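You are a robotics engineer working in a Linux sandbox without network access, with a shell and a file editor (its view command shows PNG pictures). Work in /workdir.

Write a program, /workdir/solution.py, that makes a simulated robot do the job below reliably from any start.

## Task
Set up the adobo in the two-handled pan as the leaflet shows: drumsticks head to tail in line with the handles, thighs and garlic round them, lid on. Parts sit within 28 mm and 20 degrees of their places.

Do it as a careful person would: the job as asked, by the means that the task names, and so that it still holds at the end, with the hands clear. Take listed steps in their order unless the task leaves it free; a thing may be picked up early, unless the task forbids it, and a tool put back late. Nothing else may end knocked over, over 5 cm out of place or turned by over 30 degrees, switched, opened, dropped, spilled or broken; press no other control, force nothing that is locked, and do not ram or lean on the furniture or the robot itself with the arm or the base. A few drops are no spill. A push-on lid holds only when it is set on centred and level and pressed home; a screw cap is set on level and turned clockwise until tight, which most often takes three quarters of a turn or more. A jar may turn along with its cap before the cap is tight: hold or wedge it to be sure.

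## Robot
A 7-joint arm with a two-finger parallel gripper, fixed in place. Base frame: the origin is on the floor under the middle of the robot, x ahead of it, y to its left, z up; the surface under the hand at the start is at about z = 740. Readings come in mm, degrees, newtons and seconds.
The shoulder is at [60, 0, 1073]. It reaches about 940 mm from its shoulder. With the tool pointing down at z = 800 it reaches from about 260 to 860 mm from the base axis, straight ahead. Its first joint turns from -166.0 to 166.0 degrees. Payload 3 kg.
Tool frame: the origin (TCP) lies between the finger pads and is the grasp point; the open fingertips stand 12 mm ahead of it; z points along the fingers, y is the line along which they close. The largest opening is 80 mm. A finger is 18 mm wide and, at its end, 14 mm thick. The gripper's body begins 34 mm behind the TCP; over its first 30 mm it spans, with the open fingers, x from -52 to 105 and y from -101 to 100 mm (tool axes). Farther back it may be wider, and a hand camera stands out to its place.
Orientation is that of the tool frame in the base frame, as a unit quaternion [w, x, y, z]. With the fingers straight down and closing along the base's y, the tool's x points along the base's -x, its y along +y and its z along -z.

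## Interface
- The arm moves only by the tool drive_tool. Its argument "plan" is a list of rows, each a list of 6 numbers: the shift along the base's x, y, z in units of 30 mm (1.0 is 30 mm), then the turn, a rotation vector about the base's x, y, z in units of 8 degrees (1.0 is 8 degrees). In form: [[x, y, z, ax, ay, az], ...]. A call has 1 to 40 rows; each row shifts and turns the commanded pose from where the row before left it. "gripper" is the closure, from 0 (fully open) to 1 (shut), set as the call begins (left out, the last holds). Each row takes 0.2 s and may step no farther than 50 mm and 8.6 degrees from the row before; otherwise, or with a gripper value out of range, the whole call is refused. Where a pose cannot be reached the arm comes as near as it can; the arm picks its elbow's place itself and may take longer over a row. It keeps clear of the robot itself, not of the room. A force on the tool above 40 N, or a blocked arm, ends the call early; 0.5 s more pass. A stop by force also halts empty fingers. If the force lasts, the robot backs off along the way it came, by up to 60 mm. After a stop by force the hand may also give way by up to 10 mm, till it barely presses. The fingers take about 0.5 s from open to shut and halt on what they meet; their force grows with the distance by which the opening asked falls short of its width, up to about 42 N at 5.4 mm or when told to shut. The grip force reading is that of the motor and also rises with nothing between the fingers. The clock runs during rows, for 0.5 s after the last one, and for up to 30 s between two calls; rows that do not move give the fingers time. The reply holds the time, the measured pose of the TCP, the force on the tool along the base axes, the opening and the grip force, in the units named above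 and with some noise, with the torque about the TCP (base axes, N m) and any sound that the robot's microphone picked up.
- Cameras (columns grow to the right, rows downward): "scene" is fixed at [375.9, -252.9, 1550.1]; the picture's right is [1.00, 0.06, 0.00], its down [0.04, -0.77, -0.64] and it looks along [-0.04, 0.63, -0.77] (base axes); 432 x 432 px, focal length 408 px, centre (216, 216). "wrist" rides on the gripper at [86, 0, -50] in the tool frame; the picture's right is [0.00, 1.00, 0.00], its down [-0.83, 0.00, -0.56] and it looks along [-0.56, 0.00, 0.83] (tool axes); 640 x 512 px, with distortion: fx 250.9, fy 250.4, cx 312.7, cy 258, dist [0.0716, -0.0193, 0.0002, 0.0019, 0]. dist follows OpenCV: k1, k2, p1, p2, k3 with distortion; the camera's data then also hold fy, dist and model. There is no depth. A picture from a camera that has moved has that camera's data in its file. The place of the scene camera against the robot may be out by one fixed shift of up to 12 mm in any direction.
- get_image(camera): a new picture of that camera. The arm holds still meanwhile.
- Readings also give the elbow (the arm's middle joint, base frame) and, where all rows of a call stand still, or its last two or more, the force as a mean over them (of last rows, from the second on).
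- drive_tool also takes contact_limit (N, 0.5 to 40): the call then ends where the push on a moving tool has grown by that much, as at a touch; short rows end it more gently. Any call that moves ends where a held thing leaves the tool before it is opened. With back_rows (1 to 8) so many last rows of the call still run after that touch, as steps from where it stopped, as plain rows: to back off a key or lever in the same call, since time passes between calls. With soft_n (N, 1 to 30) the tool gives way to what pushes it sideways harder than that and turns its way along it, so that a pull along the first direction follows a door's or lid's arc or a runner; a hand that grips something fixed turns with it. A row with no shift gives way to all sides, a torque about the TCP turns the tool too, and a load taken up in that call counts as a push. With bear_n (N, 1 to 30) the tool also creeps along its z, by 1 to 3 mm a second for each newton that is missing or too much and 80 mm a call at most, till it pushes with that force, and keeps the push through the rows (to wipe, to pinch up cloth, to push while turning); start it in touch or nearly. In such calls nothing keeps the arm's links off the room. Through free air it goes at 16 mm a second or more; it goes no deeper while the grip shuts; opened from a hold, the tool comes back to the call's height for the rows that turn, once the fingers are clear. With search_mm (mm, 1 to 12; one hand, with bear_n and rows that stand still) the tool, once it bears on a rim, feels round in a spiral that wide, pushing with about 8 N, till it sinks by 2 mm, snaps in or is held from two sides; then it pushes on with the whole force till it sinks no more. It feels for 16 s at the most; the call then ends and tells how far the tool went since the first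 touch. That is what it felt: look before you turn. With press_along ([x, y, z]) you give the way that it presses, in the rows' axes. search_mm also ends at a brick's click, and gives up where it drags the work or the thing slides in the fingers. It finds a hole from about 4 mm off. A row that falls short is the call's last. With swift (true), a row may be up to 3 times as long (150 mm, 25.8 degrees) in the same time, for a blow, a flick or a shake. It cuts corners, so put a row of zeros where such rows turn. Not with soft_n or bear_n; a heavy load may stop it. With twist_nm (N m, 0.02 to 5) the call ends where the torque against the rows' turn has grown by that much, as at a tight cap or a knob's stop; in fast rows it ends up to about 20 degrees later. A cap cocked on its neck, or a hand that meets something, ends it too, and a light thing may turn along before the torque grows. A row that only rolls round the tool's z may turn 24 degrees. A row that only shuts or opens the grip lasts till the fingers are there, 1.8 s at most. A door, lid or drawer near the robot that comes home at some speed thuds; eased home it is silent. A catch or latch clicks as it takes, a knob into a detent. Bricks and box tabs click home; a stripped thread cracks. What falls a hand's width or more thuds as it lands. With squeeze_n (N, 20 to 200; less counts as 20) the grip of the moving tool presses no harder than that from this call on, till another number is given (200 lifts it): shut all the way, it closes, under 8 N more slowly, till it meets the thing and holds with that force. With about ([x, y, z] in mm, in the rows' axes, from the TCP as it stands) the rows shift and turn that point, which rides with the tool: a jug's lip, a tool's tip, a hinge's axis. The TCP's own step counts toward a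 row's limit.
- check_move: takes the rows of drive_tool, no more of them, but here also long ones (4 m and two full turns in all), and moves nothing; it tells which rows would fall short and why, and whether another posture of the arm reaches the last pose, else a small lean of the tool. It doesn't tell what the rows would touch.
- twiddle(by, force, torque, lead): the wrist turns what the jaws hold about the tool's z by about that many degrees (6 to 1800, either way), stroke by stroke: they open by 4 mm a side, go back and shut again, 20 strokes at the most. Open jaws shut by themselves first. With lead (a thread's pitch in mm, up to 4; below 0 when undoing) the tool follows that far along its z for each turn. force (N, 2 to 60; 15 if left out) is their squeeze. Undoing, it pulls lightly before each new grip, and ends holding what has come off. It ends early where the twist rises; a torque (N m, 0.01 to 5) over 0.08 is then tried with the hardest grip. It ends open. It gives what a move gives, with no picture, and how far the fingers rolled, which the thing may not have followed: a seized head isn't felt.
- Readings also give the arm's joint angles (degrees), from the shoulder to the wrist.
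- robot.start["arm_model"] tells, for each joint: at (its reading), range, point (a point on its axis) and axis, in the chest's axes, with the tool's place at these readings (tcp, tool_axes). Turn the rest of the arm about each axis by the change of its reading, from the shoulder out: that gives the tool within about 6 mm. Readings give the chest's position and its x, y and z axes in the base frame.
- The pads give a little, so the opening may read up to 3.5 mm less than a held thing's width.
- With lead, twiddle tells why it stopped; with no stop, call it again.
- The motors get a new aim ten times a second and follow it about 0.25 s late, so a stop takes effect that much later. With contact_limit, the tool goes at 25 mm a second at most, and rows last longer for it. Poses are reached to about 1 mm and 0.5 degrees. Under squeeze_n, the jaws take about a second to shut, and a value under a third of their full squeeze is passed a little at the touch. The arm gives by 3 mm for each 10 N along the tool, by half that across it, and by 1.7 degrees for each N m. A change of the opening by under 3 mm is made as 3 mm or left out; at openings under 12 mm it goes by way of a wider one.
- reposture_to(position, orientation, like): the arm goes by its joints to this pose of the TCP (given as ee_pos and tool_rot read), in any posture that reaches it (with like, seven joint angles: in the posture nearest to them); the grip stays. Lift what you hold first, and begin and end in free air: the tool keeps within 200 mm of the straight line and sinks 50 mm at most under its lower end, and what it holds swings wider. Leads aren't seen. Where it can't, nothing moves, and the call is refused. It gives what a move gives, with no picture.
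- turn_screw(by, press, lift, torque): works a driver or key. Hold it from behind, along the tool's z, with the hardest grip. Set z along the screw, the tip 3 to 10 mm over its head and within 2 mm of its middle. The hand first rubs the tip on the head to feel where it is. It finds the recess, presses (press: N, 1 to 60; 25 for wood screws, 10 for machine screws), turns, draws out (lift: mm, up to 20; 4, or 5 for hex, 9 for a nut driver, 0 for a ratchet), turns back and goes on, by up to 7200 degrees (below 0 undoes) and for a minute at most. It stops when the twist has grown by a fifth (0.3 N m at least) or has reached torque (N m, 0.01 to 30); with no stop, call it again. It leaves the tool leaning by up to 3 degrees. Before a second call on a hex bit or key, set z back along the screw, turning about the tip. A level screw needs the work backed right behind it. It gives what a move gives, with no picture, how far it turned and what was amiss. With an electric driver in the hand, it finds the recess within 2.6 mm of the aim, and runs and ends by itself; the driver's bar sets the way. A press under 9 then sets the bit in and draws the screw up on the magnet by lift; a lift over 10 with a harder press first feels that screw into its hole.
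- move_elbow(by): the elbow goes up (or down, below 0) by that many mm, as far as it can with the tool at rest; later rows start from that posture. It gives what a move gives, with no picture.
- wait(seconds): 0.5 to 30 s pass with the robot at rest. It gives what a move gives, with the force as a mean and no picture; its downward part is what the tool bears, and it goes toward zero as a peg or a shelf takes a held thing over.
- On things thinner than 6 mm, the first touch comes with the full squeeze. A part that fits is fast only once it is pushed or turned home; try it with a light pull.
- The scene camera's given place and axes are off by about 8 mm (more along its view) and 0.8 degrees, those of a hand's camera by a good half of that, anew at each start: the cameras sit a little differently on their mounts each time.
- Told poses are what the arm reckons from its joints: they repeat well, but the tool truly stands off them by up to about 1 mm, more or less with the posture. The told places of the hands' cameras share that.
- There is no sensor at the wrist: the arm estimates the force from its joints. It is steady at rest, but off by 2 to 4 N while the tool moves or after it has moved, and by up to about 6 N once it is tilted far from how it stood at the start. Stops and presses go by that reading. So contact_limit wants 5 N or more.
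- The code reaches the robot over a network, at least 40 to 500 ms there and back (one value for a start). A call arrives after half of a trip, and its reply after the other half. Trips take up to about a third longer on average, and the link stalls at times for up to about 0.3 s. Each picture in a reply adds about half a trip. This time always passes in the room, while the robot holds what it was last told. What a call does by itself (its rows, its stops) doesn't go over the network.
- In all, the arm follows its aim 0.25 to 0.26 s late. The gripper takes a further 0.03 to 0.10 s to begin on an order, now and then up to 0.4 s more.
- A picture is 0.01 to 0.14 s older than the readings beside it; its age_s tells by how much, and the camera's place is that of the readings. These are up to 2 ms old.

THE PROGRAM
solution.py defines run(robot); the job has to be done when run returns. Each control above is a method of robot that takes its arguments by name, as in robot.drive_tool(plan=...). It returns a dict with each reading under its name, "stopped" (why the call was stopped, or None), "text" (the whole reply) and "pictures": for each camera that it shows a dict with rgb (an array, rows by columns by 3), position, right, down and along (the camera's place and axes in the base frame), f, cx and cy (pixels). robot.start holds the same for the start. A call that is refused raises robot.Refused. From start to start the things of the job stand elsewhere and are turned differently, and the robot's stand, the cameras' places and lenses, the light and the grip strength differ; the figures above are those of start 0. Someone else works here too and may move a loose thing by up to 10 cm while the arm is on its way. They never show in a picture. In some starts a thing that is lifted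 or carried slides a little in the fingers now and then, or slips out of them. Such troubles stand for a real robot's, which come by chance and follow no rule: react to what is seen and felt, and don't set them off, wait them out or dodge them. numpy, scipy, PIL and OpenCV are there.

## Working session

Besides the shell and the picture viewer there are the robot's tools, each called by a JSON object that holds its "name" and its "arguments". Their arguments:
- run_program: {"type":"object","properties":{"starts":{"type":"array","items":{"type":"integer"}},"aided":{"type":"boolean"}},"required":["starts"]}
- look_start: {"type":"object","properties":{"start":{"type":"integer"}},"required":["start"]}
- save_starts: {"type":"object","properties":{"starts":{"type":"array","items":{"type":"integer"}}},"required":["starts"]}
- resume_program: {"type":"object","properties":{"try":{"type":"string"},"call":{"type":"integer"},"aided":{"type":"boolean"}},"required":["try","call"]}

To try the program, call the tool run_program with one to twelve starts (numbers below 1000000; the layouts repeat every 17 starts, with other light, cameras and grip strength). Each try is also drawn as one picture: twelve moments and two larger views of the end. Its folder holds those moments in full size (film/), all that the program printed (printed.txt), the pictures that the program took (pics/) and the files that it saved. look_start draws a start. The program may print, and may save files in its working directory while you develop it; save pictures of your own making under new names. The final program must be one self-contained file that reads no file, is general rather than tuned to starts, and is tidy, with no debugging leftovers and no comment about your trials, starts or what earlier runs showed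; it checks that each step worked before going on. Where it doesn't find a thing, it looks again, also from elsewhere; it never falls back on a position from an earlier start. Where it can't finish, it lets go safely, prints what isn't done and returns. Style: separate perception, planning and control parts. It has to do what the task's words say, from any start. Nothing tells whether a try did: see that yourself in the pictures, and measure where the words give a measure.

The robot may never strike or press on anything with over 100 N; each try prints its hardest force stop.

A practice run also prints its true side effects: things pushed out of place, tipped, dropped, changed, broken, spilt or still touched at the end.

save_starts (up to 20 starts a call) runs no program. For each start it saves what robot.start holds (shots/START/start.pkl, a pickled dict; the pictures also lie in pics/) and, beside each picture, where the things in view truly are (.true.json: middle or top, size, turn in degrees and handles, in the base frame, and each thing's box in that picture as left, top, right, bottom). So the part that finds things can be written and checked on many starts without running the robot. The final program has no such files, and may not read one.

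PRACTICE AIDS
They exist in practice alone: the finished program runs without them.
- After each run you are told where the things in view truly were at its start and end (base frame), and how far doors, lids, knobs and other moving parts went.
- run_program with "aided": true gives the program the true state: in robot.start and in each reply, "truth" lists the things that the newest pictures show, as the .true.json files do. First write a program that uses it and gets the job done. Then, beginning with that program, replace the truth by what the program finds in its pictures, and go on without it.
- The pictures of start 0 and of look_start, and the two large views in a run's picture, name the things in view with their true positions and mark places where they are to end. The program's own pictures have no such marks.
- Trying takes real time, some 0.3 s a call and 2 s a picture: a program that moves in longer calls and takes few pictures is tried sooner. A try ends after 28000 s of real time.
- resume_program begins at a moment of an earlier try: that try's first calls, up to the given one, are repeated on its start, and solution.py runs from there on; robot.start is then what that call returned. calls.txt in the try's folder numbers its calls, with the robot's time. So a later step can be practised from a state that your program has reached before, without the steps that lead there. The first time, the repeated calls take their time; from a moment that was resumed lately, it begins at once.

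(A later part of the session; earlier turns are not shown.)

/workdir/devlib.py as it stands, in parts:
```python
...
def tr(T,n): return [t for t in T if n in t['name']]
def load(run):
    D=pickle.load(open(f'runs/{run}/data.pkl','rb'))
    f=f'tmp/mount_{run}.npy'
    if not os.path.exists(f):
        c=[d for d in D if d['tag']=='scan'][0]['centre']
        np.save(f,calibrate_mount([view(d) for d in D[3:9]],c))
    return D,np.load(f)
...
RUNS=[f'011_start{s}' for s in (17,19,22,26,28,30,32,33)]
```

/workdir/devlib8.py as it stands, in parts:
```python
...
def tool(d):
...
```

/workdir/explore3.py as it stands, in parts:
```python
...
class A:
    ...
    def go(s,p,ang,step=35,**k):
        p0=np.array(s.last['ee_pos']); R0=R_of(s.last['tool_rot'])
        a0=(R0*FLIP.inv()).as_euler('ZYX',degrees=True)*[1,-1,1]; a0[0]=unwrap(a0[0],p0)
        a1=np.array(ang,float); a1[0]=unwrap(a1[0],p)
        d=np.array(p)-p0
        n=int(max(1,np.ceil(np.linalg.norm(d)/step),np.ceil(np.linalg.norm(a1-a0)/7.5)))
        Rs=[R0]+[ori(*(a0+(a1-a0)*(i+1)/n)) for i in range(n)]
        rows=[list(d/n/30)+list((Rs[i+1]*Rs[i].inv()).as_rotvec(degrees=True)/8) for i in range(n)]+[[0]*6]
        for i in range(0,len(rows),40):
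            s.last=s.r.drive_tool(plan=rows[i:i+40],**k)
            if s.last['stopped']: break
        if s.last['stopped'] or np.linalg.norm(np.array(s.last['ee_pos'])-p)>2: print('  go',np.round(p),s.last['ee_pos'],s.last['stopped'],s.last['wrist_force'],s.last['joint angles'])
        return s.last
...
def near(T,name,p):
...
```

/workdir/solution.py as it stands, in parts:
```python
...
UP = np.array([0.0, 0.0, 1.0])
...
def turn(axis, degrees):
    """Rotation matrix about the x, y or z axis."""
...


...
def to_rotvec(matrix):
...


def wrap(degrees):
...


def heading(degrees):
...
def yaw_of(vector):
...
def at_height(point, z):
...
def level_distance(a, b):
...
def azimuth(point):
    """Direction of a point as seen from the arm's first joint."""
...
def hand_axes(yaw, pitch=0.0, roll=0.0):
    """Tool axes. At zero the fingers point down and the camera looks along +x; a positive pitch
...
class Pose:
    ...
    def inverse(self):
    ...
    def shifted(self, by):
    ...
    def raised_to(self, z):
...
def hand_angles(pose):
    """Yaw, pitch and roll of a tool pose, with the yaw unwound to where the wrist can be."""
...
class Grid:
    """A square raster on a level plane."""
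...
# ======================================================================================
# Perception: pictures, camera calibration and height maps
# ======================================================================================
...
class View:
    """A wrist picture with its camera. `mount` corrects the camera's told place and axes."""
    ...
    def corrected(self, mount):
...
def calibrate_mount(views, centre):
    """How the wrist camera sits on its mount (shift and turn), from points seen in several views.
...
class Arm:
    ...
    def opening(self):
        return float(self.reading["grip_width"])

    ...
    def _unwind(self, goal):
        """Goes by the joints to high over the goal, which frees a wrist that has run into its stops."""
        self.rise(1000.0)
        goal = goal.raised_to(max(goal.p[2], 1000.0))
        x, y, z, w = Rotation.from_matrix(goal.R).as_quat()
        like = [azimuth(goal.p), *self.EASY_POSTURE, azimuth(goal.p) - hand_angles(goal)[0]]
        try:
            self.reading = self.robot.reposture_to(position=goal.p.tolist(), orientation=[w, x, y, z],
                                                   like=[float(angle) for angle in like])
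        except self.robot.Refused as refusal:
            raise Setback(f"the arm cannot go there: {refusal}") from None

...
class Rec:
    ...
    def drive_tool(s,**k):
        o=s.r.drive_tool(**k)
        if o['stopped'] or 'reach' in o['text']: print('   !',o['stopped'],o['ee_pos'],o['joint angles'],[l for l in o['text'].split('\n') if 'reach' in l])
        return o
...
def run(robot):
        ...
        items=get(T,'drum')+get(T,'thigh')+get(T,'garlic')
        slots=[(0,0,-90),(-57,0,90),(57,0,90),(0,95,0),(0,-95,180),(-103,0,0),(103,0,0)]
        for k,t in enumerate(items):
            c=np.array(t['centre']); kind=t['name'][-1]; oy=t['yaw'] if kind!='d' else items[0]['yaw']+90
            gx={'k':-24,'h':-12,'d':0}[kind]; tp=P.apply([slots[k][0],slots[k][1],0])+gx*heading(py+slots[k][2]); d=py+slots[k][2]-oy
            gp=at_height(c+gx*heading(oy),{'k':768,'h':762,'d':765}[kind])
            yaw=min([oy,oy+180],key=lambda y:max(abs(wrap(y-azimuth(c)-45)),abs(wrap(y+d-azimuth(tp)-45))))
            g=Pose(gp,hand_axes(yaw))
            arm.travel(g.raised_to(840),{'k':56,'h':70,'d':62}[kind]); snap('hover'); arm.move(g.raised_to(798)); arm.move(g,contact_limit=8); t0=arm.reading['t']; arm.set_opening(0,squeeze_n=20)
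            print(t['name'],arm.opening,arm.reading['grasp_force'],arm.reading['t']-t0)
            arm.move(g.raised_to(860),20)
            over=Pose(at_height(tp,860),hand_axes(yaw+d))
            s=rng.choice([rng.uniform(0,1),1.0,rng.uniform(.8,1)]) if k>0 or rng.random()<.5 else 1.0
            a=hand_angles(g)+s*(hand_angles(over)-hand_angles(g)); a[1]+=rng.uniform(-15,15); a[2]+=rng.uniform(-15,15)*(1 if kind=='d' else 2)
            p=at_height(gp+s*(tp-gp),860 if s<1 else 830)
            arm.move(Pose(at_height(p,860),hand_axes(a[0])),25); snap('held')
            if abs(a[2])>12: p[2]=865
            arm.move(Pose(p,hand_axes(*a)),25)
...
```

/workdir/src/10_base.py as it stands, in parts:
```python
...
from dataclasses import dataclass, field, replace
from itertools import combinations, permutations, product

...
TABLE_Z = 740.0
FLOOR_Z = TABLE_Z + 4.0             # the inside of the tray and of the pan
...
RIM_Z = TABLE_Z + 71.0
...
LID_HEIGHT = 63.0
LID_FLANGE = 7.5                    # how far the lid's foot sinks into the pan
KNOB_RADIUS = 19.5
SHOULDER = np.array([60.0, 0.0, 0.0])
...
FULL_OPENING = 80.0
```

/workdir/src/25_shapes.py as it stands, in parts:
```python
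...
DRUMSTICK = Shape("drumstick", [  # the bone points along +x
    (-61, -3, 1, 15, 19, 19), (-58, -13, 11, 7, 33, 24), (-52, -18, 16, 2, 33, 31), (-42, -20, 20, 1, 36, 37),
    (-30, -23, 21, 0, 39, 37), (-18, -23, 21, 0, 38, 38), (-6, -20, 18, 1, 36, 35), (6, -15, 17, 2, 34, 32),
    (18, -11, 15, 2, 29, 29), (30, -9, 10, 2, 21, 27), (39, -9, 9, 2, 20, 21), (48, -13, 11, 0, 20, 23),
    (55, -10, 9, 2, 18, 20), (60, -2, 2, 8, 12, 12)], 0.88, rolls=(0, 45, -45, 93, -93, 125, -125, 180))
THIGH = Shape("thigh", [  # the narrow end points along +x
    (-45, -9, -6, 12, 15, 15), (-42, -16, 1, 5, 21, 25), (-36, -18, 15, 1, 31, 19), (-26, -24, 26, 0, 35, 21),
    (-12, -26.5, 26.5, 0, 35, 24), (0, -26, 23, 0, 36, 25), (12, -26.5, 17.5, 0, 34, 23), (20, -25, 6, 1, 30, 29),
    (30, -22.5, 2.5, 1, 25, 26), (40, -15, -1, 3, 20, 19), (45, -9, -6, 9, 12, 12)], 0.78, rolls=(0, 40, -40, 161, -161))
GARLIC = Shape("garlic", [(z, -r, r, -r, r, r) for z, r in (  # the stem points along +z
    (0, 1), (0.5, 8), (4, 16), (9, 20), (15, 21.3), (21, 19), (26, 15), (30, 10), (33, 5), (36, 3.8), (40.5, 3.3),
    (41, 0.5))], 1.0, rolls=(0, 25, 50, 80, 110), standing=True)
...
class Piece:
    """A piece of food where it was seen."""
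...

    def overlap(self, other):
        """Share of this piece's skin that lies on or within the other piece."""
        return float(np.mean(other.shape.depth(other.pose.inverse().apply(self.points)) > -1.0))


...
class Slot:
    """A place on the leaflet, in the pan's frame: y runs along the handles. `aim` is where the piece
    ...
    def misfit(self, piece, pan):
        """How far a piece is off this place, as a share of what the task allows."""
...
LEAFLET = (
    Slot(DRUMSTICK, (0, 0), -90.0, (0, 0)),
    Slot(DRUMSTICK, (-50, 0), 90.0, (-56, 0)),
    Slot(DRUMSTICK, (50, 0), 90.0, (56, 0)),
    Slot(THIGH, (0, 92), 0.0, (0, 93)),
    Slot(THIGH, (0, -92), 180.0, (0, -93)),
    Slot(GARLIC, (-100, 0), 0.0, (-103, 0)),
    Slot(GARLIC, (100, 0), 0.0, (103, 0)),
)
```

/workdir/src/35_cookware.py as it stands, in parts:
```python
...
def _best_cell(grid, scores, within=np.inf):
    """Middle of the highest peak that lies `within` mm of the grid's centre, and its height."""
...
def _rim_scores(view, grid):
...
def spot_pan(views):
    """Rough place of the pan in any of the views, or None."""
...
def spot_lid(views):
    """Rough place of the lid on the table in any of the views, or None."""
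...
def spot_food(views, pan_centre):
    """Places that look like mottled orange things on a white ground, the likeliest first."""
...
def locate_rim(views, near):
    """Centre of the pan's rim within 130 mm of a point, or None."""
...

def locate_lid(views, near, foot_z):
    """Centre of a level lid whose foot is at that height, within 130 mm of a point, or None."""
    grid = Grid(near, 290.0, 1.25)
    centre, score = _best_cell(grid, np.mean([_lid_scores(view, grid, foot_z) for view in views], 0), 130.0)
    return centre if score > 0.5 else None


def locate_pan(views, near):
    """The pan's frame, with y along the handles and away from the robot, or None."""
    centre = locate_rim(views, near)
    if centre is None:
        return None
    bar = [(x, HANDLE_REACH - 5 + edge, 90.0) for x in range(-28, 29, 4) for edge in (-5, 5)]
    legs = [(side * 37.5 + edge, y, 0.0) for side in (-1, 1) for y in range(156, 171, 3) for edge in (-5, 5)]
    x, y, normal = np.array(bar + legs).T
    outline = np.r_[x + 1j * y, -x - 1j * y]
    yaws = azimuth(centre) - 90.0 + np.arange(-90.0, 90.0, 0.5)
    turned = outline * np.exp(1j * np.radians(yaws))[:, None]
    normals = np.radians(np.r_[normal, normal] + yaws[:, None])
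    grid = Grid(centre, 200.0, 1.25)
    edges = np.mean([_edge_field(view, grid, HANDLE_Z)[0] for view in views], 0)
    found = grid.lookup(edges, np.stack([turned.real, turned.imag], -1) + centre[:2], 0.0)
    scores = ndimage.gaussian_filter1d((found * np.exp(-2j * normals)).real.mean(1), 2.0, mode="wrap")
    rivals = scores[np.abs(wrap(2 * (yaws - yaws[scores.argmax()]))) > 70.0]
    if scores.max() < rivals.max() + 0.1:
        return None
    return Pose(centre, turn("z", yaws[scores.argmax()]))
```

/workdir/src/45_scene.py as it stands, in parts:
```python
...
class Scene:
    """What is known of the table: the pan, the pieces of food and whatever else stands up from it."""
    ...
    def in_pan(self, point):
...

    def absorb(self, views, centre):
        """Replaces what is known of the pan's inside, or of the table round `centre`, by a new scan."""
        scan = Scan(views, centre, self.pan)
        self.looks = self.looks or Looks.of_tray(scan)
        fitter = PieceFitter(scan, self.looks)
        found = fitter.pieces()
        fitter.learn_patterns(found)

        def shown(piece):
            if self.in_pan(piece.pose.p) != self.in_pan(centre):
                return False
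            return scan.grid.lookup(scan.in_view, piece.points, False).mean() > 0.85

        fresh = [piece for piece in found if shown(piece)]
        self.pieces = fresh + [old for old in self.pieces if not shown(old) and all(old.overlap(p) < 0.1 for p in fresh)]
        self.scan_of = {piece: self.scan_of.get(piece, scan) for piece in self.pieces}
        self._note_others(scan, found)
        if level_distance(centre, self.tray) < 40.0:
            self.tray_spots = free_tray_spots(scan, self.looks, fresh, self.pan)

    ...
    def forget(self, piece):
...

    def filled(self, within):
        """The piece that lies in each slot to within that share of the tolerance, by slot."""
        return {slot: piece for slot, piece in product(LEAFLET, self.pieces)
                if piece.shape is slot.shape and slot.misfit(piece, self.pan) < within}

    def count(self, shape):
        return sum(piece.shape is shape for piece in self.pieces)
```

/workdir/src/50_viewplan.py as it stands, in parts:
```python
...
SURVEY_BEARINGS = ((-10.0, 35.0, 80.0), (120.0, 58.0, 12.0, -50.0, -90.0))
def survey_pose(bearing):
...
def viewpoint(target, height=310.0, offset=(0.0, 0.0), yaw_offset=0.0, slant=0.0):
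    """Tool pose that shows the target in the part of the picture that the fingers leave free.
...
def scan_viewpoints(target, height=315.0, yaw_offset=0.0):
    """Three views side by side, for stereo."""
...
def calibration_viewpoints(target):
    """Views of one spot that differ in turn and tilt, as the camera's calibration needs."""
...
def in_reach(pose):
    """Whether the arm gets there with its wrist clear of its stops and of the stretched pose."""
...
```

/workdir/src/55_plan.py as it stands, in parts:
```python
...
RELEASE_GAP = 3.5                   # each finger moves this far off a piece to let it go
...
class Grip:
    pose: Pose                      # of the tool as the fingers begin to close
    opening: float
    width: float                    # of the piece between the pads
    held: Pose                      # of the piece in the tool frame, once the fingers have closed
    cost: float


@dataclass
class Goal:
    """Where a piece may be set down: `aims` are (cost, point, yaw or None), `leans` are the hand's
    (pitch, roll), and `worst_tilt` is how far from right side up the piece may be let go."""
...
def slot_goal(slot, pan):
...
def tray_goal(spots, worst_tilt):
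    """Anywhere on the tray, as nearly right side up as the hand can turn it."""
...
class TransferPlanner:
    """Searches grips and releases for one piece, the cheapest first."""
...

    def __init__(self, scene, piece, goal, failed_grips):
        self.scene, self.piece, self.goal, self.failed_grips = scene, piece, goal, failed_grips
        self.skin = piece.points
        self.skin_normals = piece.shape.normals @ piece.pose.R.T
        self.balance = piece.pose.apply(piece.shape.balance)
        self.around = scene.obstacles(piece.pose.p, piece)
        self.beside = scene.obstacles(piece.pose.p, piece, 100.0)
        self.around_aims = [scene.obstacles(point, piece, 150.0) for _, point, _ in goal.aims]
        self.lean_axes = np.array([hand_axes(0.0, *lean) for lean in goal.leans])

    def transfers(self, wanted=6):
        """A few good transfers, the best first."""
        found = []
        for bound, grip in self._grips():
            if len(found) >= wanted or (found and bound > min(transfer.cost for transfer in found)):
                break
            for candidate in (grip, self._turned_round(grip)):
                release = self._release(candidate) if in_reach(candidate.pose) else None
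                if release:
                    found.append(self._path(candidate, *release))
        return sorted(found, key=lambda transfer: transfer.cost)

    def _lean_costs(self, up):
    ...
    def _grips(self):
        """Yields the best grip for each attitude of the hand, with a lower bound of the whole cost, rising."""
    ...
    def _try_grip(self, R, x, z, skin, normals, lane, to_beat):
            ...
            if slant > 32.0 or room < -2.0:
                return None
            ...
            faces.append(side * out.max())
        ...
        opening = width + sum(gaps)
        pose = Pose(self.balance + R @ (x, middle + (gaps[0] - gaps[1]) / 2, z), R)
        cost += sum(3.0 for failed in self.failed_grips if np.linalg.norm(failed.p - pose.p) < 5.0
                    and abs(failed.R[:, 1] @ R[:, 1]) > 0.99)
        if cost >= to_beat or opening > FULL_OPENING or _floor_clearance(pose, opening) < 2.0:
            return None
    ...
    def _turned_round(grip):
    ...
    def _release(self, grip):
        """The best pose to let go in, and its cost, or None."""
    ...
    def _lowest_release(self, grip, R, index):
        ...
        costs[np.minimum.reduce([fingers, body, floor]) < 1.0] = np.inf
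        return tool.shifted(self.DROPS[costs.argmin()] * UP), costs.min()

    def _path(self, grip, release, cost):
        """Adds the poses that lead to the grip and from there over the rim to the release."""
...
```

```bash
cd /workdir
python3 - <<'E'
import re
def sub(f,a,b):
    s=open(f).read(); assert s.count(a)==1,(f,a,s.count(a)); open(f,'w').write(s.replace(a,b))

# level pieces that rest on the floor
sub('src/25_shapes.py','''    def overlap(self, other):''','''    def settled(self):
        """The piece made level if it lies on a floor right side up, as nearly as a scan can tell."""
        rest = FLOOR_Z + self.shape.rest_height
        if self.tilt > (16.0 if self.shape.standing else 9.0) or not -7.0 < self.pose.p[2] - rest < 3.0:
            return self
        return replace(self, pose=Pose(at_height(self.pose.p, rest), turn("z", yaw_of(self.pose.R[:, 0]))))

    def overlap(self, other):''')
sub('src/25_shapes.py','''    Slot(GARLIC, (100, 0), 0.0, (103, 0)),
)''','''    Slot(GARLIC, (100, 0), 0.0, (103, 0)),
)
SHAPES = (DRUMSTICK, THIGH, GARLIC)''')

# pan frame keeps its direction
sub('src/35_cookware.py','''def locate_pan(views, near):
    """The pan's frame, with y along the handles and away from the robot, or None."""
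    centre = locate_rim(views, near)''','''def locate_pan(views, guess):
    """The pan's frame, with y along the handles and roughly as in the guessed frame, or None."""
    centre = locate_rim(views, guess.p)''')
sub('src/35_cookware.py','yaws = azimuth(centre) - 90.0 + np.arange(-90.0, 90.0, 0.5)','yaws = yaw_of(guess.R[:, 0]) + np.arange(-90.0, 90.0, 0.5)')
sub('src/35_cookware.py','''def locate_lid(views, near, foot_z):''','''def pan_has_moved(view, pan):
    """Whether a picture from low over the pan shows its rim somewhere else than it was."""
    grid = Grid(pan.p, 290.0, 1.25)
    scores = _rim_scores(view, grid)
    return _best_cell(grid, scores, 130.0)[1] > _best_cell(grid, scores, 5.0)[1] + 0.1


def locate_lid(views, near, foot_z):''')

sub('src/45_scene.py','''        fresh = [piece for piece in found if shown(piece)]''','''        fresh = [piece.settled() for piece in found if shown(piece)]''')
sub('src/45_scene.py','''    def absorb(self, views, centre):''','''    def move_pan(self, pan):
        """Takes a new place for the pan; what lay in it has to be seen anew."""
        self.pieces = [piece for piece in self.pieces if not self.in_pan(piece.pose.p)]
        self.pan = pan

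    def absorb(self, views, centre):''')
sub('src/45_scene.py','''    def filled(self, within):
        """The piece that lies in each slot to within that share of the tolerance, by slot."""
        return {slot: piece for slot, piece in product(LEAFLET, self.pieces)
                if piece.shape is slot.shape and slot.misfit(piece, self.pan) < within}

    def count(self, shape):
        return sum(piece.shape is shape for piece in self.pieces)
''','''    def filled(self, within):
        """The piece in each slot that has one, to within the share of the tolerance given by slot."""
        return {slot: piece for slot, piece in product(LEAFLET, self.pieces)
                if piece.shape is slot.shape and slot.misfit(piece, self.pan) < within[slot]}

    def missing(self):
        """The shapes of which fewer pieces are known than the leaflet shows."""
        return [shape for shape in SHAPES
                if sum(piece.shape is shape for piece in self.pieces) < sum(slot.shape is shape for slot in LEAFLET)]
''')

# failed poses count for grips and releases alike
s=open('src/55_plan.py').read()
s=s.replace('''    def __init__(self, scene, piece, goal, failed_grips):
        self.scene, self.piece, self.goal, self.failed_grips = scene, piece, goal, failed_grips''','''    def __init__(self, scene, piece, goal, failures):
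        self.scene, self.piece, self.goal, self.failures = scene, piece, goal, failures''')
s=s.replace('''        cost += sum(3.0 for failed in self.failed_grips if np.linalg.norm(failed.p - pose.p) < 5.0
                    and abs(failed.R[:, 1] @ R[:, 1]) > 0.99)
''','''        cost += self._failure_cost(pose)
''')
s=s.replace('''        return tool.shifted(self.DROPS[costs.argmin()] * UP), costs.min()
''','''        tool = tool.shifted(self.DROPS[costs.argmin()] * UP)
        return tool, costs.min() + self._failure_cost(tool)

    def _failure_cost(self, pose):
        """Keeps the hand from doing again just what has gone wrong."""
        return sum(3.0 for failed in self.failures if np.linalg.norm(failed.p - pose.p) < 5.0
                   and abs(failed.R[:, 1] @ pose.R[:, 1]) > 0.99)
''')
s=s.replace('''    def transfers(self, wanted=6):
        """A few good transfers, the best first."""
        found = []
        for bound, grip in self._grips():
            if len(found) >= wanted or (found and bound > min(transfer.cost for transfer in found)):
                break
            for candidate in (grip, self._turned_round(grip)):
                release = self._release(candidate) if in_reach(candidate.pose) else None
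                if release:
                    found.append(self._path(candidate, *release))
        return sorted(found, key=lambda transfer: transfer.cost)
''','''    def best(self, to_beat=np.inf):
        """The best of a few good transfers, or None if none costs less than `to_beat`."""
        best, found = None, 0
        for bound, grip in islice(self._grips(), 60):
            if found >= 6 or bound > to_beat:
                break
            for candidate in (grip, self._turned_round(grip)):
                release = self._release(candidate) if in_reach(candidate.pose) else None
                found += release is not None
                if release and candidate.cost + release[1] < to_beat:
                    best = self._path(candidate, *release)
                    to_beat = best.cost
        return best
''')
s=s.replace('''    cost: float

    @property
    def poses(self):
        return [self.hover, self.near, self.grip.pose, self.near, self.lifted, self.over, self.entry, self.release]
''','''    cost: float
''')
open('src/55_plan.py','w').write(s)
sub('src/10_base.py','from itertools import combinations, permutations, product','from itertools import combinations, islice, permutations, product')
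E
cat > src/57_choose.py <<'E'


def _cheapest(scene, options, failures):
    """The cheapest transfer for any of the (piece, goal) pairs, or None."""
    best = None
    for piece, goal in options:
        best = TransferPlanner(scene, piece, goal, failures).best(best.cost - 0.5 if best else np.inf) or best
    return best


def _to_tray(scene, piece, failures):
    """A transfer to the tray that leaves the piece right side up, or at least nearer to it."""
    worst_tilt = max(piece.tilt - 25.0, 30.0)
    return _cheapest(scene, [(piece, tray_goal(scene.tray_spots, worst_tilt))], failures)


def next_transfer(scene, filled, failures):
    """The next move toward the leaflet's layout and the slot that it is for, or None if there is none.
    Pieces that lie astray in the pan come first, from the top down; then the slots in their order."""
    open_slots = [slot for slot in LEAFLET if slot not in filled]
    loose = sorted((piece for piece in scene.pieces if piece not in filled.values()), key=lambda piece: -piece.pose.p[2])
    for piece in (piece for piece in loose if scene.in_pan(piece.pose.p)):
        slots = [slot for slot in open_slots if slot.shape is piece.shape]
        for slot in sorted(slots, key=lambda slot: slot.misfit(piece, scene.pan)):
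            transfer = _cheapest(scene, [(piece, slot_goal(slot, scene.pan))], failures)
            if transfer:
                return transfer, slot
        transfer = _to_tray(scene, piece, failures)
        if transfer:
            return transfer, None
    for slot in open_slots:
        pieces = sorted((piece for piece in loose if piece.shape is slot.shape and not scene.in_pan(piece.pose.p)),
                        key=lambda piece: (piece.tilt > 20.0, level_distance(piece.pose.p, SHOULDER)))
        transfer = _cheapest(scene, [(piece, slot_goal(slot, scene.pan)) for piece in pieces], failures)
        if transfer:
            return transfer, slot
        for piece in pieces:
            transfer = _to_tray(scene, piece, failures) if piece.tilt > 20.0 else None
            if transfer:
                return transfer, None
    return None


# ======================================================================================
# Planning: the lid
# ======================================================================================

KNOB_GRIP_HEIGHT = LID_HEIGHT - 8.5     # of the TCP over the lid's foot
SEATED_FOOT_Z = RIM_Z - LID_FLANGE


def knob_grip(centre, foot_z):
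    """Tool pose round the knob of a level lid; far out, the hand leans to gain reach."""
    lean = float(np.clip((level_distance(centre, SHOULDER) - 770.0) / 3.2, 0.0, 25.0))
    return Pose(at_height(centre, foot_z + KNOB_GRIP_HEIGHT), hand_axes(azimuth(centre), lean))


def lid_moved_to(grip, centre, target, rise):
    """Tool pose once a lid that was gripped at `centre` has swung round to `target` and risen."""
    swing = turn("z", azimuth(target) - azimuth(centre))
    return Pose(at_height(target, rise) + swing @ (grip.p - at_height(centre, 0.0)), swing @ grip.R)
E
cat > src/60_arm.py <<'E'


# ======================================================================================
# Control: the arm
# ======================================================================================

class Setback(Exception):
    """A step did not go as planned; the job looks again and goes on from what it sees."""


class Arm:
    """Moves the hand and takes pictures with it."""

    SAFE_Z = 900.0
    TOUCH = 8.0
    EASY_POSTURE = (10.0, 0.0, 120.0, 0.0, 50.0)

    def __init__(self, robot):
        self.robot = robot
        self.reading = robot.start
        self.mount = np.zeros(6)
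        self.held_width = None

    @property
    def pose(self):
        w, x, y, z = self.reading["tool_rot"]
        return Pose(np.array(self.reading["ee_pos"], float), Rotation.from_quat([x, y, z, w]).as_matrix())

    @property
    def opening(self):
        return float(self.reading["grip_width"])

    @property
    def holding(self):
        return self.held_width is not None

    def picture(self):
        picture = self.robot.get_image(camera="wrist")["pictures"]["wrist"]
        return View(picture, self.pose, self.opening, self.mount)

    def is_at(self, goal, within=5.0):
        here = self.pose
        return np.linalg.norm(here.p - goal.p) < within and np.linalg.norm(to_rotvec(here.R @ goal.R.T)) < 3.0

    def move(self, goal, stride=35.0, **options):
        """Goes straight to the pose, or round the base if that is far. Tells whether it got there."""
        rows = self._rows_to(goal, stride) + [[0.0] * 6]
        for first in range(0, len(rows), 40):
            self._drive(rows[first:first + 40], **options)
            if self.reading["stopped"]:
                break
        return self.is_at(goal, 3.0 if self.reading["stopped"] else 5.0)

    def feel_to(self, goal, touch=TOUCH):
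        """Goes slowly to the pose and stops at a touch. Tells whether it got there."""
        return self.move(goal, 20.0, contact_limit=touch)

    def rise(self, z):
        if self.pose.p[2] < z - 3.0:
            self.move(self.pose.raised_to(z), 25.0)

    def travel(self, goal, opening):
        """Takes the empty hand to a pose in free air, over everything on the table."""
        self.rise(self.SAFE_Z)
        if self._is_wound_up():
            self._unwind()
        above = goal.raised_to(max(goal.p[2], self.SAFE_Z))
        if not self.move(above, 42.0, gripper=self._closure(opening)):
            self._unwind()
            if not self.move(above, 30.0, gripper=self._closure(opening)):
                raise Setback("the hand did not get to where it was sent")
        if not self.is_at(goal) and not self.move(goal):
            raise Setback("the hand did not get down to where it was sent")

    def close_on(self, width, squeeze):
        """Shuts the fingers. Tells whether they hold something of about that width."""
        self._drive([[0.0] * 6], gripper=1.0, squeeze_n=squeeze)
        self.held_width = self.opening if -9.0 < self.opening - width < 7.0 else None
        return self.holding

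    def open_to(self, opening):
        self.held_width = None
        self._drive([[0.0] * 6], gripper=self._closure(opening))

    def _drive(self, rows, **options):
        self.reading = self.robot.drive_tool(plan=rows, **options)
        if self.holding and ("left the tool" in (self.reading["stopped"] or "") or self.opening < self.held_width / 2):
            self.held_width = None
            raise Setback("what the hand held has slipped out of it")

    def _is_wound_up(self):
        angles = self.reading["joint angles"]
        return abs(angles[2]) > 70.0 or abs(angles[4]) > 100.0

    def _unwind(self):
        """Draws the hand in, high over the table, and goes by the joints to an easy posture there."""
        self.rise(1000.0)
        bearing = azimuth(self.pose.p)
        home = Pose(SHOULDER + 430.0 * heading(bearing) + 1090.0 * UP, hand_axes(bearing))
        self.move(Pose(home.p, self.pose.R))
        x, y, z, w = Rotation.from_matrix(home.R).as_quat().tolist()
        try:
            self.reading = self.robot.reposture_to(position=home.p.tolist(), orientation=[w, x, y, z],
                                                   like=[bearing, *self.EASY_POSTURE, 0.0])
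        except self.robot.Refused as refusal:
            raise Setback(f"the arm cannot change its posture: {refusal}") from None

    @staticmethod
    def _closure(opening):
        return float(np.clip(1.0 - opening / FULL_OPENING, 0.0, 1.0))

    def _rows_to(self, goal, stride):
        """Rows along chords of at most 45 degrees round the shoulder, starting and ending gently."""
        start = self.pose
        ends = np.array([[level_distance(pose.p, SHOULDER), azimuth(pose.p), pose.p[2]] for pose in (start, goal)])
        chords = int(abs(ends[1, 1] - ends[0, 1]) / 45.0) + 1
        corners = np.array([SHOULDER + radius * heading(bearing) + z * UP
                            for radius, bearing, z in np.linspace(ends[0], ends[1], chords + 1)])
        way = chords * np.linalg.norm(np.diff(corners, axis=0), axis=1).max()
        angles, swing = hand_angles(start), hand_angles(goal) - hand_angles(start)
        count = int(max(way / stride, np.abs(swing).sum() / 8.0)) + 1
        weights = np.ones(count) if count < 3 else np.r_[0.5, np.ones(count - 1), 0.5]
        rows, last = [], start
        for share in np.cumsum(weights) / weights.sum():
            place = [np.interp(share * chords, np.arange(chords + 1), column) for column in corners.T]
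            pose = Pose(np.array(place), hand_axes(*(angles + share * swing)))
            rows.append(np.r_[(pose.p - last.p) / 30.0, to_rotvec(pose.R @ last.R.T) / 8.0].tolist())
            last = pose
        return rows
E
cat > src/65_lookout.py <<'E'


# ======================================================================================
# Control: looking round
# ======================================================================================

class Lookout:
    """Takes the camera to where it is needed and keeps the scene up to date."""

    def __init__(self, arm):
        self.arm = arm
        self.scene = None
        self.lid_spot = None

    def views_from(self, poses):
        views = []
        for pose in poses:
            self.arm.travel(pose, FULL_OPENING)
            views.append(self.arm.picture())
        return views

    def survey(self, spot, name):
        """Looks over ever more of the table until `spot` makes something of the pictures."""
        views = []
        for bearings in SURVEY_BEARINGS:
            bearings = sorted(bearings, reverse=bool(azimuth(self.arm.pose.p) > np.mean(bearings)))
            views += self.views_from(map(survey_pose, bearings))
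            found = spot(views)
            if found is not None:
                return found
        raise Setback(f"the {name} is nowhere to be seen")

    def first_look(self):
        """Finds the pan and the food, and calibrates the camera on the way."""
        def spot_all(views):
            centre = spot_pan(views)
            trays = [] if centre is None else spot_food(views, centre)
            return (centre, trays, spot_lid(views)) if trays else None

        centre, trays, self.lid_spot = self.survey(spot_all, "pan or the food")
        for tray in trays:
            views = self.views_from([viewpoint(centre, 340.0), *calibration_viewpoints(tray), *scan_viewpoints(tray)])
            mount = calibrate_mount(views, tray)
            if mount is None:
                continue
            self.arm.mount = mount
            for view in views:
                view.camera = view.corrected(mount)
            pan = locate_pan(views[:1], Pose(centre, turn("z", azimuth(centre) - 90.0)))
            if pan is None:
                raise Setback("the pan is not where it was")
            scene = Scene(pan, tray)
            scene.absorb(views[-3:], tray)
            if scene.pieces:
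                self.scene = scene
                return
        raise Setback("no food was made out")

    def scan(self, place, yaw_offset=0.0):
        """Scans the pan if the place lies in it, and else the table round the place."""
        scene = self.scene
        if not scene.in_pan(place):
            scene.absorb(self.views_from(scan_viewpoints(place, yaw_offset=yaw_offset)), place)
            return
        for _ in range(3):
            guess = scene.pan
            views = self.views_from(scan_viewpoints(guess.p, yaw_offset=yaw_offset))
            pan = locate_pan(views, guess)
            scene.move_pan(pan or Pose(self.survey(spot_pan, "pan"), guess.R))
            if pan and level_distance(pan.p, guess.p) < 25.0:
                scene.absorb(views, pan.p)
                return
        raise Setback("the pan could not be made out")

    def take_stock(self, last_seen):
        """Scans one place after another until every piece is accounted for, or no place is left."""
        for place, yaw_offset in search_places(self.scene, last_seen):
            if not self.scene.missing():
                return
            self.scan(place, yaw_offset)
E
cat >> src/50_viewplan.py <<'E'


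def search_places(scene, last_seen):
    """Yields places at which to look for a lost piece, each with a turn of the camera."""
    for yaw_offset in (0.0, 50.0):
        yield scene.tray, yaw_offset
        yield scene.pan.p, yaw_offset
    ring = [centre + 270.0 * heading(azimuth(centre) + angle)
            for centre in (scene.tray, scene.pan.p) for angle in range(30, 360, 60)]
    seen = [scene.tray, scene.pan.p]
    for place in sorted(ring, key=lambda place: level_distance(place, last_seen)):
        if 250.0 < level_distance(place, SHOULDER) < 880.0 and min(level_distance(place, other) for other in seen) > 170.0:
            seen.append(place)
            yield place, 0.0
E
cat > src/68_handling.py <<'E'


# ======================================================================================
# Control: handling the food and the lid
# ======================================================================================

class FoodHandler:
    """Carries out transfers. `failures` collects the hand's poses at which something went wrong."""

    SQUEEZE = 20.0

    def __init__(self, arm, scene):
        self.arm, self.scene = arm, scene
        self.failures = []
        self.doubted = []

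    def carry_out(self, transfer):
        self._take(transfer)
        try:
            self._bring(transfer)
        except Setback:
            if self.arm.holding:
                self._put_back(transfer)
            raise
        self._let_go(transfer.over)

    def _take(self, transfer):
        arm, grip, piece = self.arm, transfer.grip, transfer.piece
        arm.travel(transfer.hover, grip.opening)
        self.scene.forget(piece)
        seen_twice = any(level_distance(place, piece.pose.p) < 3.0 for place in self.doubted)
        if not still_in_place(arm.picture(), piece, self.scene.scan_of[piece]) and not seen_twice:
            self.doubted.append(piece.pose.p)
            raise Setback(f"the {piece.shape.name} is not where it was")
        if not (arm.feel_to(transfer.near) and arm.feel_to(grip.pose)):
            trouble = "the hand met something on its way down to"
        elif not arm.close_on(grip.width, self.SQUEEZE):
            trouble = "the fingers did not close on"
        else:
            return
        self.failures.append(grip.pose)
        arm.open_to(grip.opening)
        if arm.pose.p[2] < transfer.near.p[2]:
            arm.move(transfer.near, 20.0)
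        raise Setback(f"{trouble} the {piece.shape.name}")

    def _bring(self, transfer):
        arm, name = self.arm, transfer.piece.shape.name
        if not (arm.move(transfer.near, 12.0) and arm.move(transfer.lifted, 20.0) and arm.move(transfer.over, 25.0)):
            self.failures.append(transfer.release)
            raise Setback(f"the {name} could not be carried to its place")
        if self.scene.in_pan(transfer.release.p) and pan_has_moved(arm.picture(), self.scene.pan):
            raise Setback("the pan is not where it was")
        if not arm.feel_to(transfer.release) and not arm.is_at(transfer.release, 12.0):
            self.failures.append(transfer.release)
            raise Setback(f"something is in the way of the {name}")

    def _put_back(self, transfer):
        arm = self.arm
        arm.rise(transfer.over.p[2])
        if arm.move(transfer.lifted, 25.0) and arm.feel_to(transfer.near):
            arm.feel_to(transfer.grip.pose.shifted(2.0 * UP))
        self._let_go(transfer.lifted)

    def _let_go(self, above):
        """Opens just enough to free the piece and draws the fingers out along their length."""
        arm = self.arm
        arm.open_to(arm.opening + 2 * RELEASE_GAP + 1.5)
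        arm.move(arm.pose.shifted(-25.0 * arm.pose.R[:, 2]), 12.0)
        arm.rise(above.p[2])
        arm.open_to(FULL_OPENING)


class LidHandler:
    """Finds the lid, puts it on the pan and checks that it sits."""

    SQUEEZE = 60.0
    CARRY_FOOT_Z = RIM_Z + 18.0

    def __init__(self, arm, lookout):
        self.arm, self.lookout = arm, lookout

    def put_on(self):
        centre = self._find()
        grip = knob_grip(centre, TABLE_Z)
        self._take(grip)
        pan = self.lookout.scene.pan
        try:
            self._set_down(grip, centre, pan.p, SEATED_FOOT_Z - TABLE_Z)
        except Setback:
            if self.arm.holding:
                self._set_down(grip, centre, centre, 0.0)
            raise

    def is_on(self):
        pan = self.lookout.scene.pan
        centre = locate_lid(self.lookout.views_from(scan_viewpoints(pan.p)), pan.p, SEATED_FOOT_Z)
        return centre is not None and level_distance(centre, pan.p) < 6.0

    def _find(self):
        """Goes over the knob, looking again from nearer until two looks agree."""
        lookout, agreed = self.lookout, False
        for _ in range(5):
            if lookout.lid_spot is None:
                lookout.lid_spot = lookout.survey(spot_lid, "lid")
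            guess = lookout.lid_spot
            grip = knob_grip(guess, TABLE_Z)
            pose = grip.raised_to(900.0) if agreed else grip.raised_to(980.0).shifted(-60.0 * heading(azimuth(guess)))
            lookout.lid_spot = locate_lid(lookout.views_from([pose]), guess, TABLE_Z)
            if agreed and lookout.lid_spot is not None and level_distance(lookout.lid_spot, guess) < 5.0:
                return lookout.lid_spot
            agreed = lookout.lid_spot is not None
        raise Setback("the lid could not be made out")

    def _take(self, grip):
        arm = self.arm
        arm.move(grip.raised_to(arm.pose.p[2]))
        if not (arm.feel_to(grip) and arm.close_on(2 * KNOB_RADIUS, self.SQUEEZE)):
            arm.open_to(FULL_OPENING)
            raise Setback("the fingers did not close on the knob")

    def _set_down(self, grip, centre, target, rise):
        arm = self.arm
        over = lid_moved_to(grip, centre, target, self.CARRY_FOOT_Z - TABLE_Z)
        seated = lid_moved_to(grip, centre, target, rise)
        arm.move(arm.pose.raised_to(over.p[2]), 15.0)
        if not arm.move(over, 20.0):
            raise Setback("the lid could not be carried to the pan")
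        arm.feel_to(seated.shifted(-8.0 * UP), 10.0)
        if rise and abs(arm.pose.p[2] - seated.p[2]) > 3.5:
            raise Setback("the lid did not sink into the pan")
        arm.open_to(FULL_OPENING)
        arm.rise(Arm.SAFE_Z + 30.0)
E
cat > src/70_job.py <<'E'


# ======================================================================================
# The job
# ======================================================================================

class Job:
    """Follows the leaflet step by step, and looks after each step whether it worked."""

    MOST_TRANSFERS = 32
    MOST_TRIES = 6
    GOOD_ENOUGH = (0.65, 0.8, 0.9)      # shares of the tolerance, as a slot takes more and more tries

    def __init__(self, robot):
        self.arm = Arm(robot)
        self.lookout = Lookout(self.arm)
        self.tries = dict.fromkeys(LEAFLET, 0)
        self.undone = ["food", "lid"]

    def do(self):
        self._persist(self.lookout.first_look)
        self._lay_out_food()
        self._persist(self._close_pan)

    def stand_back(self):
        """Lets go of anything held as low as it can, and takes the hand up and out of the way."""
        arm = self.arm
        try:
            if arm.holding:
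                arm.feel_to(arm.pose.raised_to(FLOOR_Z + 20.0))
                arm.open_to(FULL_OPENING)
            arm.travel(survey_pose(azimuth(arm.pose.p)), FULL_OPENING)
        except Setback as setback:
            print(f"While standing back: {setback}.")

    def _persist(self, step):
        for _ in range(self.MOST_TRIES - 1):
            try:
                return step()
            except Setback as setback:
                print(f"Trying again: {setback}.")
        return step()

    def _filled(self):
        within = {slot: self.GOOD_ENOUGH[int(np.clip(tries - 1, 0, 2))] for slot, tries in self.tries.items()}
        return self.lookout.scene.filled(within)

    def _lay_out_food(self):
        lookout, scene = self.lookout, self.lookout.scene
        handler = FoodHandler(self.arm, scene)
        self._persist(lambda: lookout.take_stock(scene.tray))
        for _ in range(self.MOST_TRANSFERS):
            filled = self._filled()
            choice = next_transfer(scene, filled, handler.failures) if len(filled) < len(LEAFLET) else None
            if choice is None:
                break
            transfer, slot = choice
            try:
                handler.carry_out(transfer)
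                places = [transfer.release.p]
                if slot:
                    self.tries[slot] += 1
            except Setback as setback:
                print(f"Looking again: {setback}.")
                places = [self.arm.pose.p, scene.pan.p]
            for place in places:
                self._persist(lambda: lookout.scan(place))
            self._persist(lambda: lookout.take_stock(places[0]))
        filled = scene.filled(dict.fromkeys(LEAFLET, 1.0))
        self.undone[:1] = [f"{slot.shape.name} at {slot.place}" for slot in LEAFLET if slot not in filled]

    def _close_pan(self):
        handler = LidHandler(self.arm, self.lookout)
        handler.put_on()
        if not handler.is_on():
            raise Setback("the lid does not sit on the pan")
        self.undone.remove("lid")


def run(robot):
    job = Job(robot)
    try:
        job.do()
    except (Setback, robot.Refused) as trouble:
        print(f"Stopping: {trouble}.")
    job.stand_back()
    print(f"Not done: {', '.join(job.undone)}." if job.undone else "The adobo is laid out and the lid is on.")
E
cat > devtail.py <<'E'


# ---- development logging (not part of the final program) ----
import pickle, builtins, time
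LOG=open('log.txt','w'); DATA=[]
def log(*a): builtins.print(*a,file=LOG,flush=True)
def print(*a): log('>>',*a); builtins.print(*a)
class Rec:
    def __init__(s,r): s.r=r; s.start=r.start; s.Refused=r.Refused; s.n=0; s.last=r.start
    def drive_tool(s,**k):
        o=s.r.drive_tool(**k); s.n+=1; s.last=o
        if o['stopped'] or 'reach' in o['text']: log('   !',s.n,o['stopped'],o['ee_pos'],o['wrist_force'],o['grip_width'],o['joint angles'],[l for l in o['text'].split('\n') if 'reach' in l])
        elif 'squeeze_n' in k: log('   closed',s.n,o['grip_width'],o['grasp_force'],o['wrist_force'])
        if 'sound' in o['text'] or 'heard' in o['text']: log('   snd',s.n,[l for l in o['text'].split('\n') if 'sound' in l or 'heard' in l])
        return o
    def reposture_to(s,**k):
        s.n+=1; o=s.r.reposture_to(**k); log('reposture',s.n,s.last['joint angles'],o['joint angles'],o['stopped']); s.last=o; return o
    def get_image(s,**k):
        o=s.r.get_image(**k); s.n+=1; s.truth=o.get('truth'); s.pic=o['pictures']['wrist']; return o
_pic=Arm.picture
def picture(s):
    v=_pic(s); v.index=len(DATA); v.truth=s.robot.truth
    DATA.append(dict(call=s.robot.n,pic=s.robot.pic,tool=(v.tool.p,v.tool.R),w=v.opening,truth=s.robot.truth,mount=s.mount,q=s.reading['joint angles'],tag='')); return v
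Arm.picture=picture
def describe(sc,p):
    if sc.in_pan(p.pose.p):
        l=sc.pan.inverse()@p.pose; m=min(s.misfit(p,sc.pan) for s in LEAFLET if s.shape is p.shape)
        return f"{p.shape.name[0]}[{l.p[0]:.0f},{l.p[1]:.0f},{l.p[2]:.0f} y{yaw_of(l.R[:,0]):.0f} t{p.tilt:.0f} m{p.match:.2f} fit{m:.2f}]"
    return f"{p.shape.name[0]}({p.pose.p[0]:.0f},{p.pose.p[1]:.0f},{p.pose.p[2]:.0f} y{yaw_of(p.pose.R[:,0]):.0f} t{p.tilt:.0f} m{p.match:.2f})"
_abs=Scene.absorb
def absorb(s,views,centre):
    t0=time.time(); _abs(s,views,centre); inp=s.in_pan(centre)
    for v in views: DATA[v.index].update(tag='scan',centre=np.array(centre),pan=(s.pan.p,s.pan.R))
    log('scan',views[0].index,'call',DATA[views[-1].index]['call'],'pan' if inp else np.round(centre[:2]),s.pan.p[:2].round(1),round(yaw_of(s.pan.R[:,0]),1),'others',len(s.others),f'{time.time()-t0:.0f}s',' '.join(describe(s,p) for p in sorted(s.pieces,key=lambda p:p.shape.name) if s.in_pan(p.pose.p)==inp))
Scene.absorb=absorb
_nt=next_transfer
def next_transfer(sc,filled,failures):
    t0=time.time(); c=_nt(sc,filled,failures)
    if c:
        t,slot=c; g=t.grip; loc=t.piece.pose.inverse()@g.pose; pl=sc.pan.inverse()@t.release@g.held
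        log(f"PLAN {describe(sc,t.piece)} -> {slot.place if slot else 'tray'} cost {t.cost:.1f} grip {g.cost:.1f} at {loc.p.round()} z {g.pose.p[2]:.0f} skew {wrap(2*(hand_angles(g.pose)[0]-yaw_of(t.piece.pose.R[:,0])))/2:.0f} lean {hand_angles(g.pose)[1:].round()} open {g.opening:.0f} w {g.width:.0f} | place {pl.p.round()} tilt {Piece(None,pl).tilt:.0f} z {t.release.p[2]:.0f} lean {hand_angles(t.release)[1:].round()} yaw {hand_angles(g.pose)[0]-azimuth(g.pose.p):.0f}>{hand_angles(t.release)[0]-azimuth(t.release.p):.0f} {time.time()-t0:.0f}s")
    else: log('PLAN none')
    return c
_sp=still_in_place
def still_in_place(view,piece,scan):
    r=_sp(view,piece,scan); DATA[view.index].update(tag='hover',piece=(piece.shape.name,piece.pose.p,piece.pose.R),scan=scan.views[0].index); log('   hover',view.index,r); return r
_pm=pan_has_moved
def pan_has_moved(view,pan):
    r=_pm(view,pan); grid=Grid(pan.p,290.,1.25); sc=_rim_scores(view,grid); c,b=_best_cell(grid,sc,130.); DATA[view.index].update(tag='over',pan=(pan.p,pan.R))
    log('   over',view.index,r,round(b,2),round(_best_cell(grid,sc,5.)[1],2),(c-pan.p)[:2].round(1),'z',view.tool.p[2].round(),'w',view.opening); return r
_ll=locate_lid
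def locate_lid(views,near,foot):
    r=_ll(views,near,foot); log('   lid',views[0].index,r if r is None else (r[:2].round(1),(r-near)[:2].round(1)))
    for v in views: DATA[v.index].update(tag='lid')
    return r
_run=run
def run(robot):
    t0=time.time()
    try: _run(Rec(robot))
    finally:
        log('real',round(time.time()-t0)); pickle.dump(DATA,open('data.pkl','wb'))
E
python3 build.py devtail.py && python3 -c "
import ast;ast.parse(open('solution.py').read())" && python3 - <<'E'
import sys; sys.path.insert(0,'/workdir')
from devlib import *
import time
for r in RUNS[:3]:
    D,m=load(r); S=[d for d in D if d['tag']=='scan']; c=np.array(tr(D[3]['truth'],'handled')[0]['centre'])
    sc=Scene(locate_pan([view(D[3],m)],Pose(c,turn('z',azimuth(c)-90))),S[0]['centre']); sc.absorb([view(d,m) for d in S[:3]],S[0]['centre'])
    print(r,sc.missing())
    for k in range(7):
        t0=time.time(); t,slot=next_transfer(sc,sc.filled(dict.fromkeys(LEAFLET,.7)),[]); g=t.grip; loc=t.piece.pose.inverse()@g.pose; pl=sc.pan.inverse()@t.release@g.held
        print(f"{t.piece.shape.name[:5]} cost {t.cost:.1f} grip {g.cost:.1f} at {loc.p.round()} z {g.pose.p[2]:.0f} skew {wrap(2*(hand_angles(g.pose)[0]-yaw_of(t.piece.pose.R[:,0])))/2:.0f} lean {hand_angles(g.pose)[1:].round()} open {g.opening:.0f} w {g.width:.0f} | place {pl.p.round()} tilt {Piece(None,pl).tilt:.0f} z {t.release.p[2]:.0f} lean {hand_angles(t.release)[1:].round()} yaw {hand_angles(g.pose)[0]-azimuth(g.pose.p):.0f}>{hand_angles(t.release)[0]-azimuth(t.release.p):.0f} {time.time()-t0:.1f}s")
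        sc.forget(t.piece); pl=t.release@t.grip.held; sc.pieces.append(Piece(slot.shape,Pose(at_height(pl.p,FLOOR_Z+slot.shape.rest_height),turn('z',yaw_of(pl.R[:,0])))))
E
```

```text
011_start17 []
drums cost 0.5 grip 0.2 at [-13.  -1.   1.] z 764 skew 0 lean [-0.  0.] open 59 w 44 | place [ -0.   0. 765.] tilt 0 z 766 lean [-0.  0.] yaw 111>-7 1.9s
drums cost 3.2 grip 0.2 at [-13.  -1.   1.] z 764 skew 0 lean [-0.  0.] open 60 w 44 | place [-56.   0. 788.] tilt 0 z 789 lean [-0.  0.] yaw -72>-14 2.5s
drums cost 6.8 grip 4.8 at [-37.  -5.   1.] z 764 skew 7 lean [-0.  0.] open 55 w 45 | place [ 56.  -0. 773.] tilt 5 z 774 lean [-0.  5.] yaw 109>186 2.4s
thigh cost 5.8 grip 0.3 at [-8.  0.  0.] z 760 skew 0 lean [-0.  0.] open 69 w 53 | place [ -0.  90. 804.] tilt 0 z 804 lean [-0.  0.] yaw 13>-97 4.8s
thigh cost 5.5 grip 0.3 at [-8.  0.  0.] z 760 skew 0 lean [-0.  0.] open 69 w 53 | place [ -0. -90. 804.] tilt 0 z 804 lean [-0.  0.] yaw 24>82 1.5s
garli cost 2.0 grip 0.0 at [ 0. -0. -3.] z 762 skew 55 lean [-0.  0.] open 58 w 42 | place [-103.    0.  784.] tilt 0 z 781 lean [-0.  0.] yaw 66>57 10.3s
garli cost 2.0 grip 0.0 at [ 0. -0. -3.] z 762 skew 35 lean [-0.  0.] open 59 w 43 | place [103.   0. 784.] tilt 0 z 781 lean [-0.  0.] yaw 60>79 4.8s
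011_start19 []
drums cost 0.6 grip 0.2 at [-13.  -1.   1.] z 764 skew 0 lean [-0.  0.] open 60 w 44 | place [ -0.  -0. 765.] tilt 0 z 766 lean [-0.  0.] yaw 109>-16 2.0s
drums cost 3.2 grip 0.2 at [-13.  -1.   1.] z 764 skew 0 lean [-0.  0.] open 60 w 44 | place [-56.  -0. 788.] tilt 0 z 789 lean [-0.  0.] yaw 108>158 2.5s
drums cost 6.2 grip 4.5 at [-33.  -4.   4.] z 767 skew 14 lean [-0.  0.] open 58 w 47 | place [ 56.  -0. 771.] tilt 5 z 774 lean [-0.  5.] yaw 118>183 2.3s
thigh cost 6.4 grip 0.8 at [-8. -1.  0.] z 760 skew -7 lean [-0.  0.] open 69 w 53 | place [  0.  90. 804.] tilt 0 z 804 lean [-0.  0.] yaw 188>68 4.8s
thigh cost 5.5 grip 0.3 at [-8.  0.  0.] z 760 skew 0 lean [-0.  0.] open 69 w 53 | place [  0. -90. 804.] tilt 0 z 804 lean [-0.  0.] yaw 28>71 1.3s
garli cost 2.0 grip 0.1 at [-0.  0. -3.] z 762 skew 20 lean [-0.  0.] open 59 w 43 | place [-103.   -0.  784.] tilt 0 z 781 lean [-0.  0.] yaw 46>49 10.1s
garli cost 2.0 grip 0.0 at [ 0. -0. -3.] z 762 skew 55 lean [-0.  0.] open 58 w 42 | place [103.  -0. 784.] tilt 0 z 781 lean [-0.  0.] yaw 55>69 5.0s
011_start22 []
drums cost 0.5 grip 0.2 at [-13.  -1.   1.] z 764 skew 0 lean [-0.  0.] open 60 w 44 | place [  0.  -0. 765.] tilt 0 z 766 lean [-0.  0.] yaw 91>-15 1.7s
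drums cost 3.1 grip 0.2 at [-13.  -1.   1.] z 764 skew 0 lean [-0.  0.] open 59 w 44 | place [-56.  -0. 788.] tilt 0 z 789 lean [-0.  0.] yaw 90>160 2.3s
drums cost 6.4 grip 4.5 at [-37.  -4.   1.] z 764 skew 7 lean [-0.  0.] open 55 w 45 | place [ 56.  -0. 773.] tilt 5 z 774 lean [-0.  5.] yaw 96>177 2.2s
thigh cost 5.8 grip 0.3 at [-8.  0.  0.] z 760 skew 0 lean [-0.  0.] open 69 w 53 | place [  0.  90. 804.] tilt 0 z 804 lean [-0.  0.] yaw 183>76 4.3s
thigh cost 5.5 grip 0.3 at [-8.  0.  0.] z 760 skew 0 lean [-0.  0.] open 69 w 53 | place [  0. -90. 804.] tilt 0 z 804 lean [-0.  0.] yaw 11>73 1.5s
garli cost 2.0 grip 0.0 at [ 0. -0. -3.] z 762 skew 55 lean [-0.  0.] open 58 w 42 | place [-103.    0.  784.] tilt 0 z 781 lean [-0.  0.] yaw 54>51 12.3s
garli cost 2.0 grip 0.0 at [ 0. -0. -3.] z 762 skew 35 lean [-0.  0.] open 59 w 43 | place [103.   0. 784.] tilt 0 z 781 lean [-0.  0.] yaw 51>70 5.6s
```

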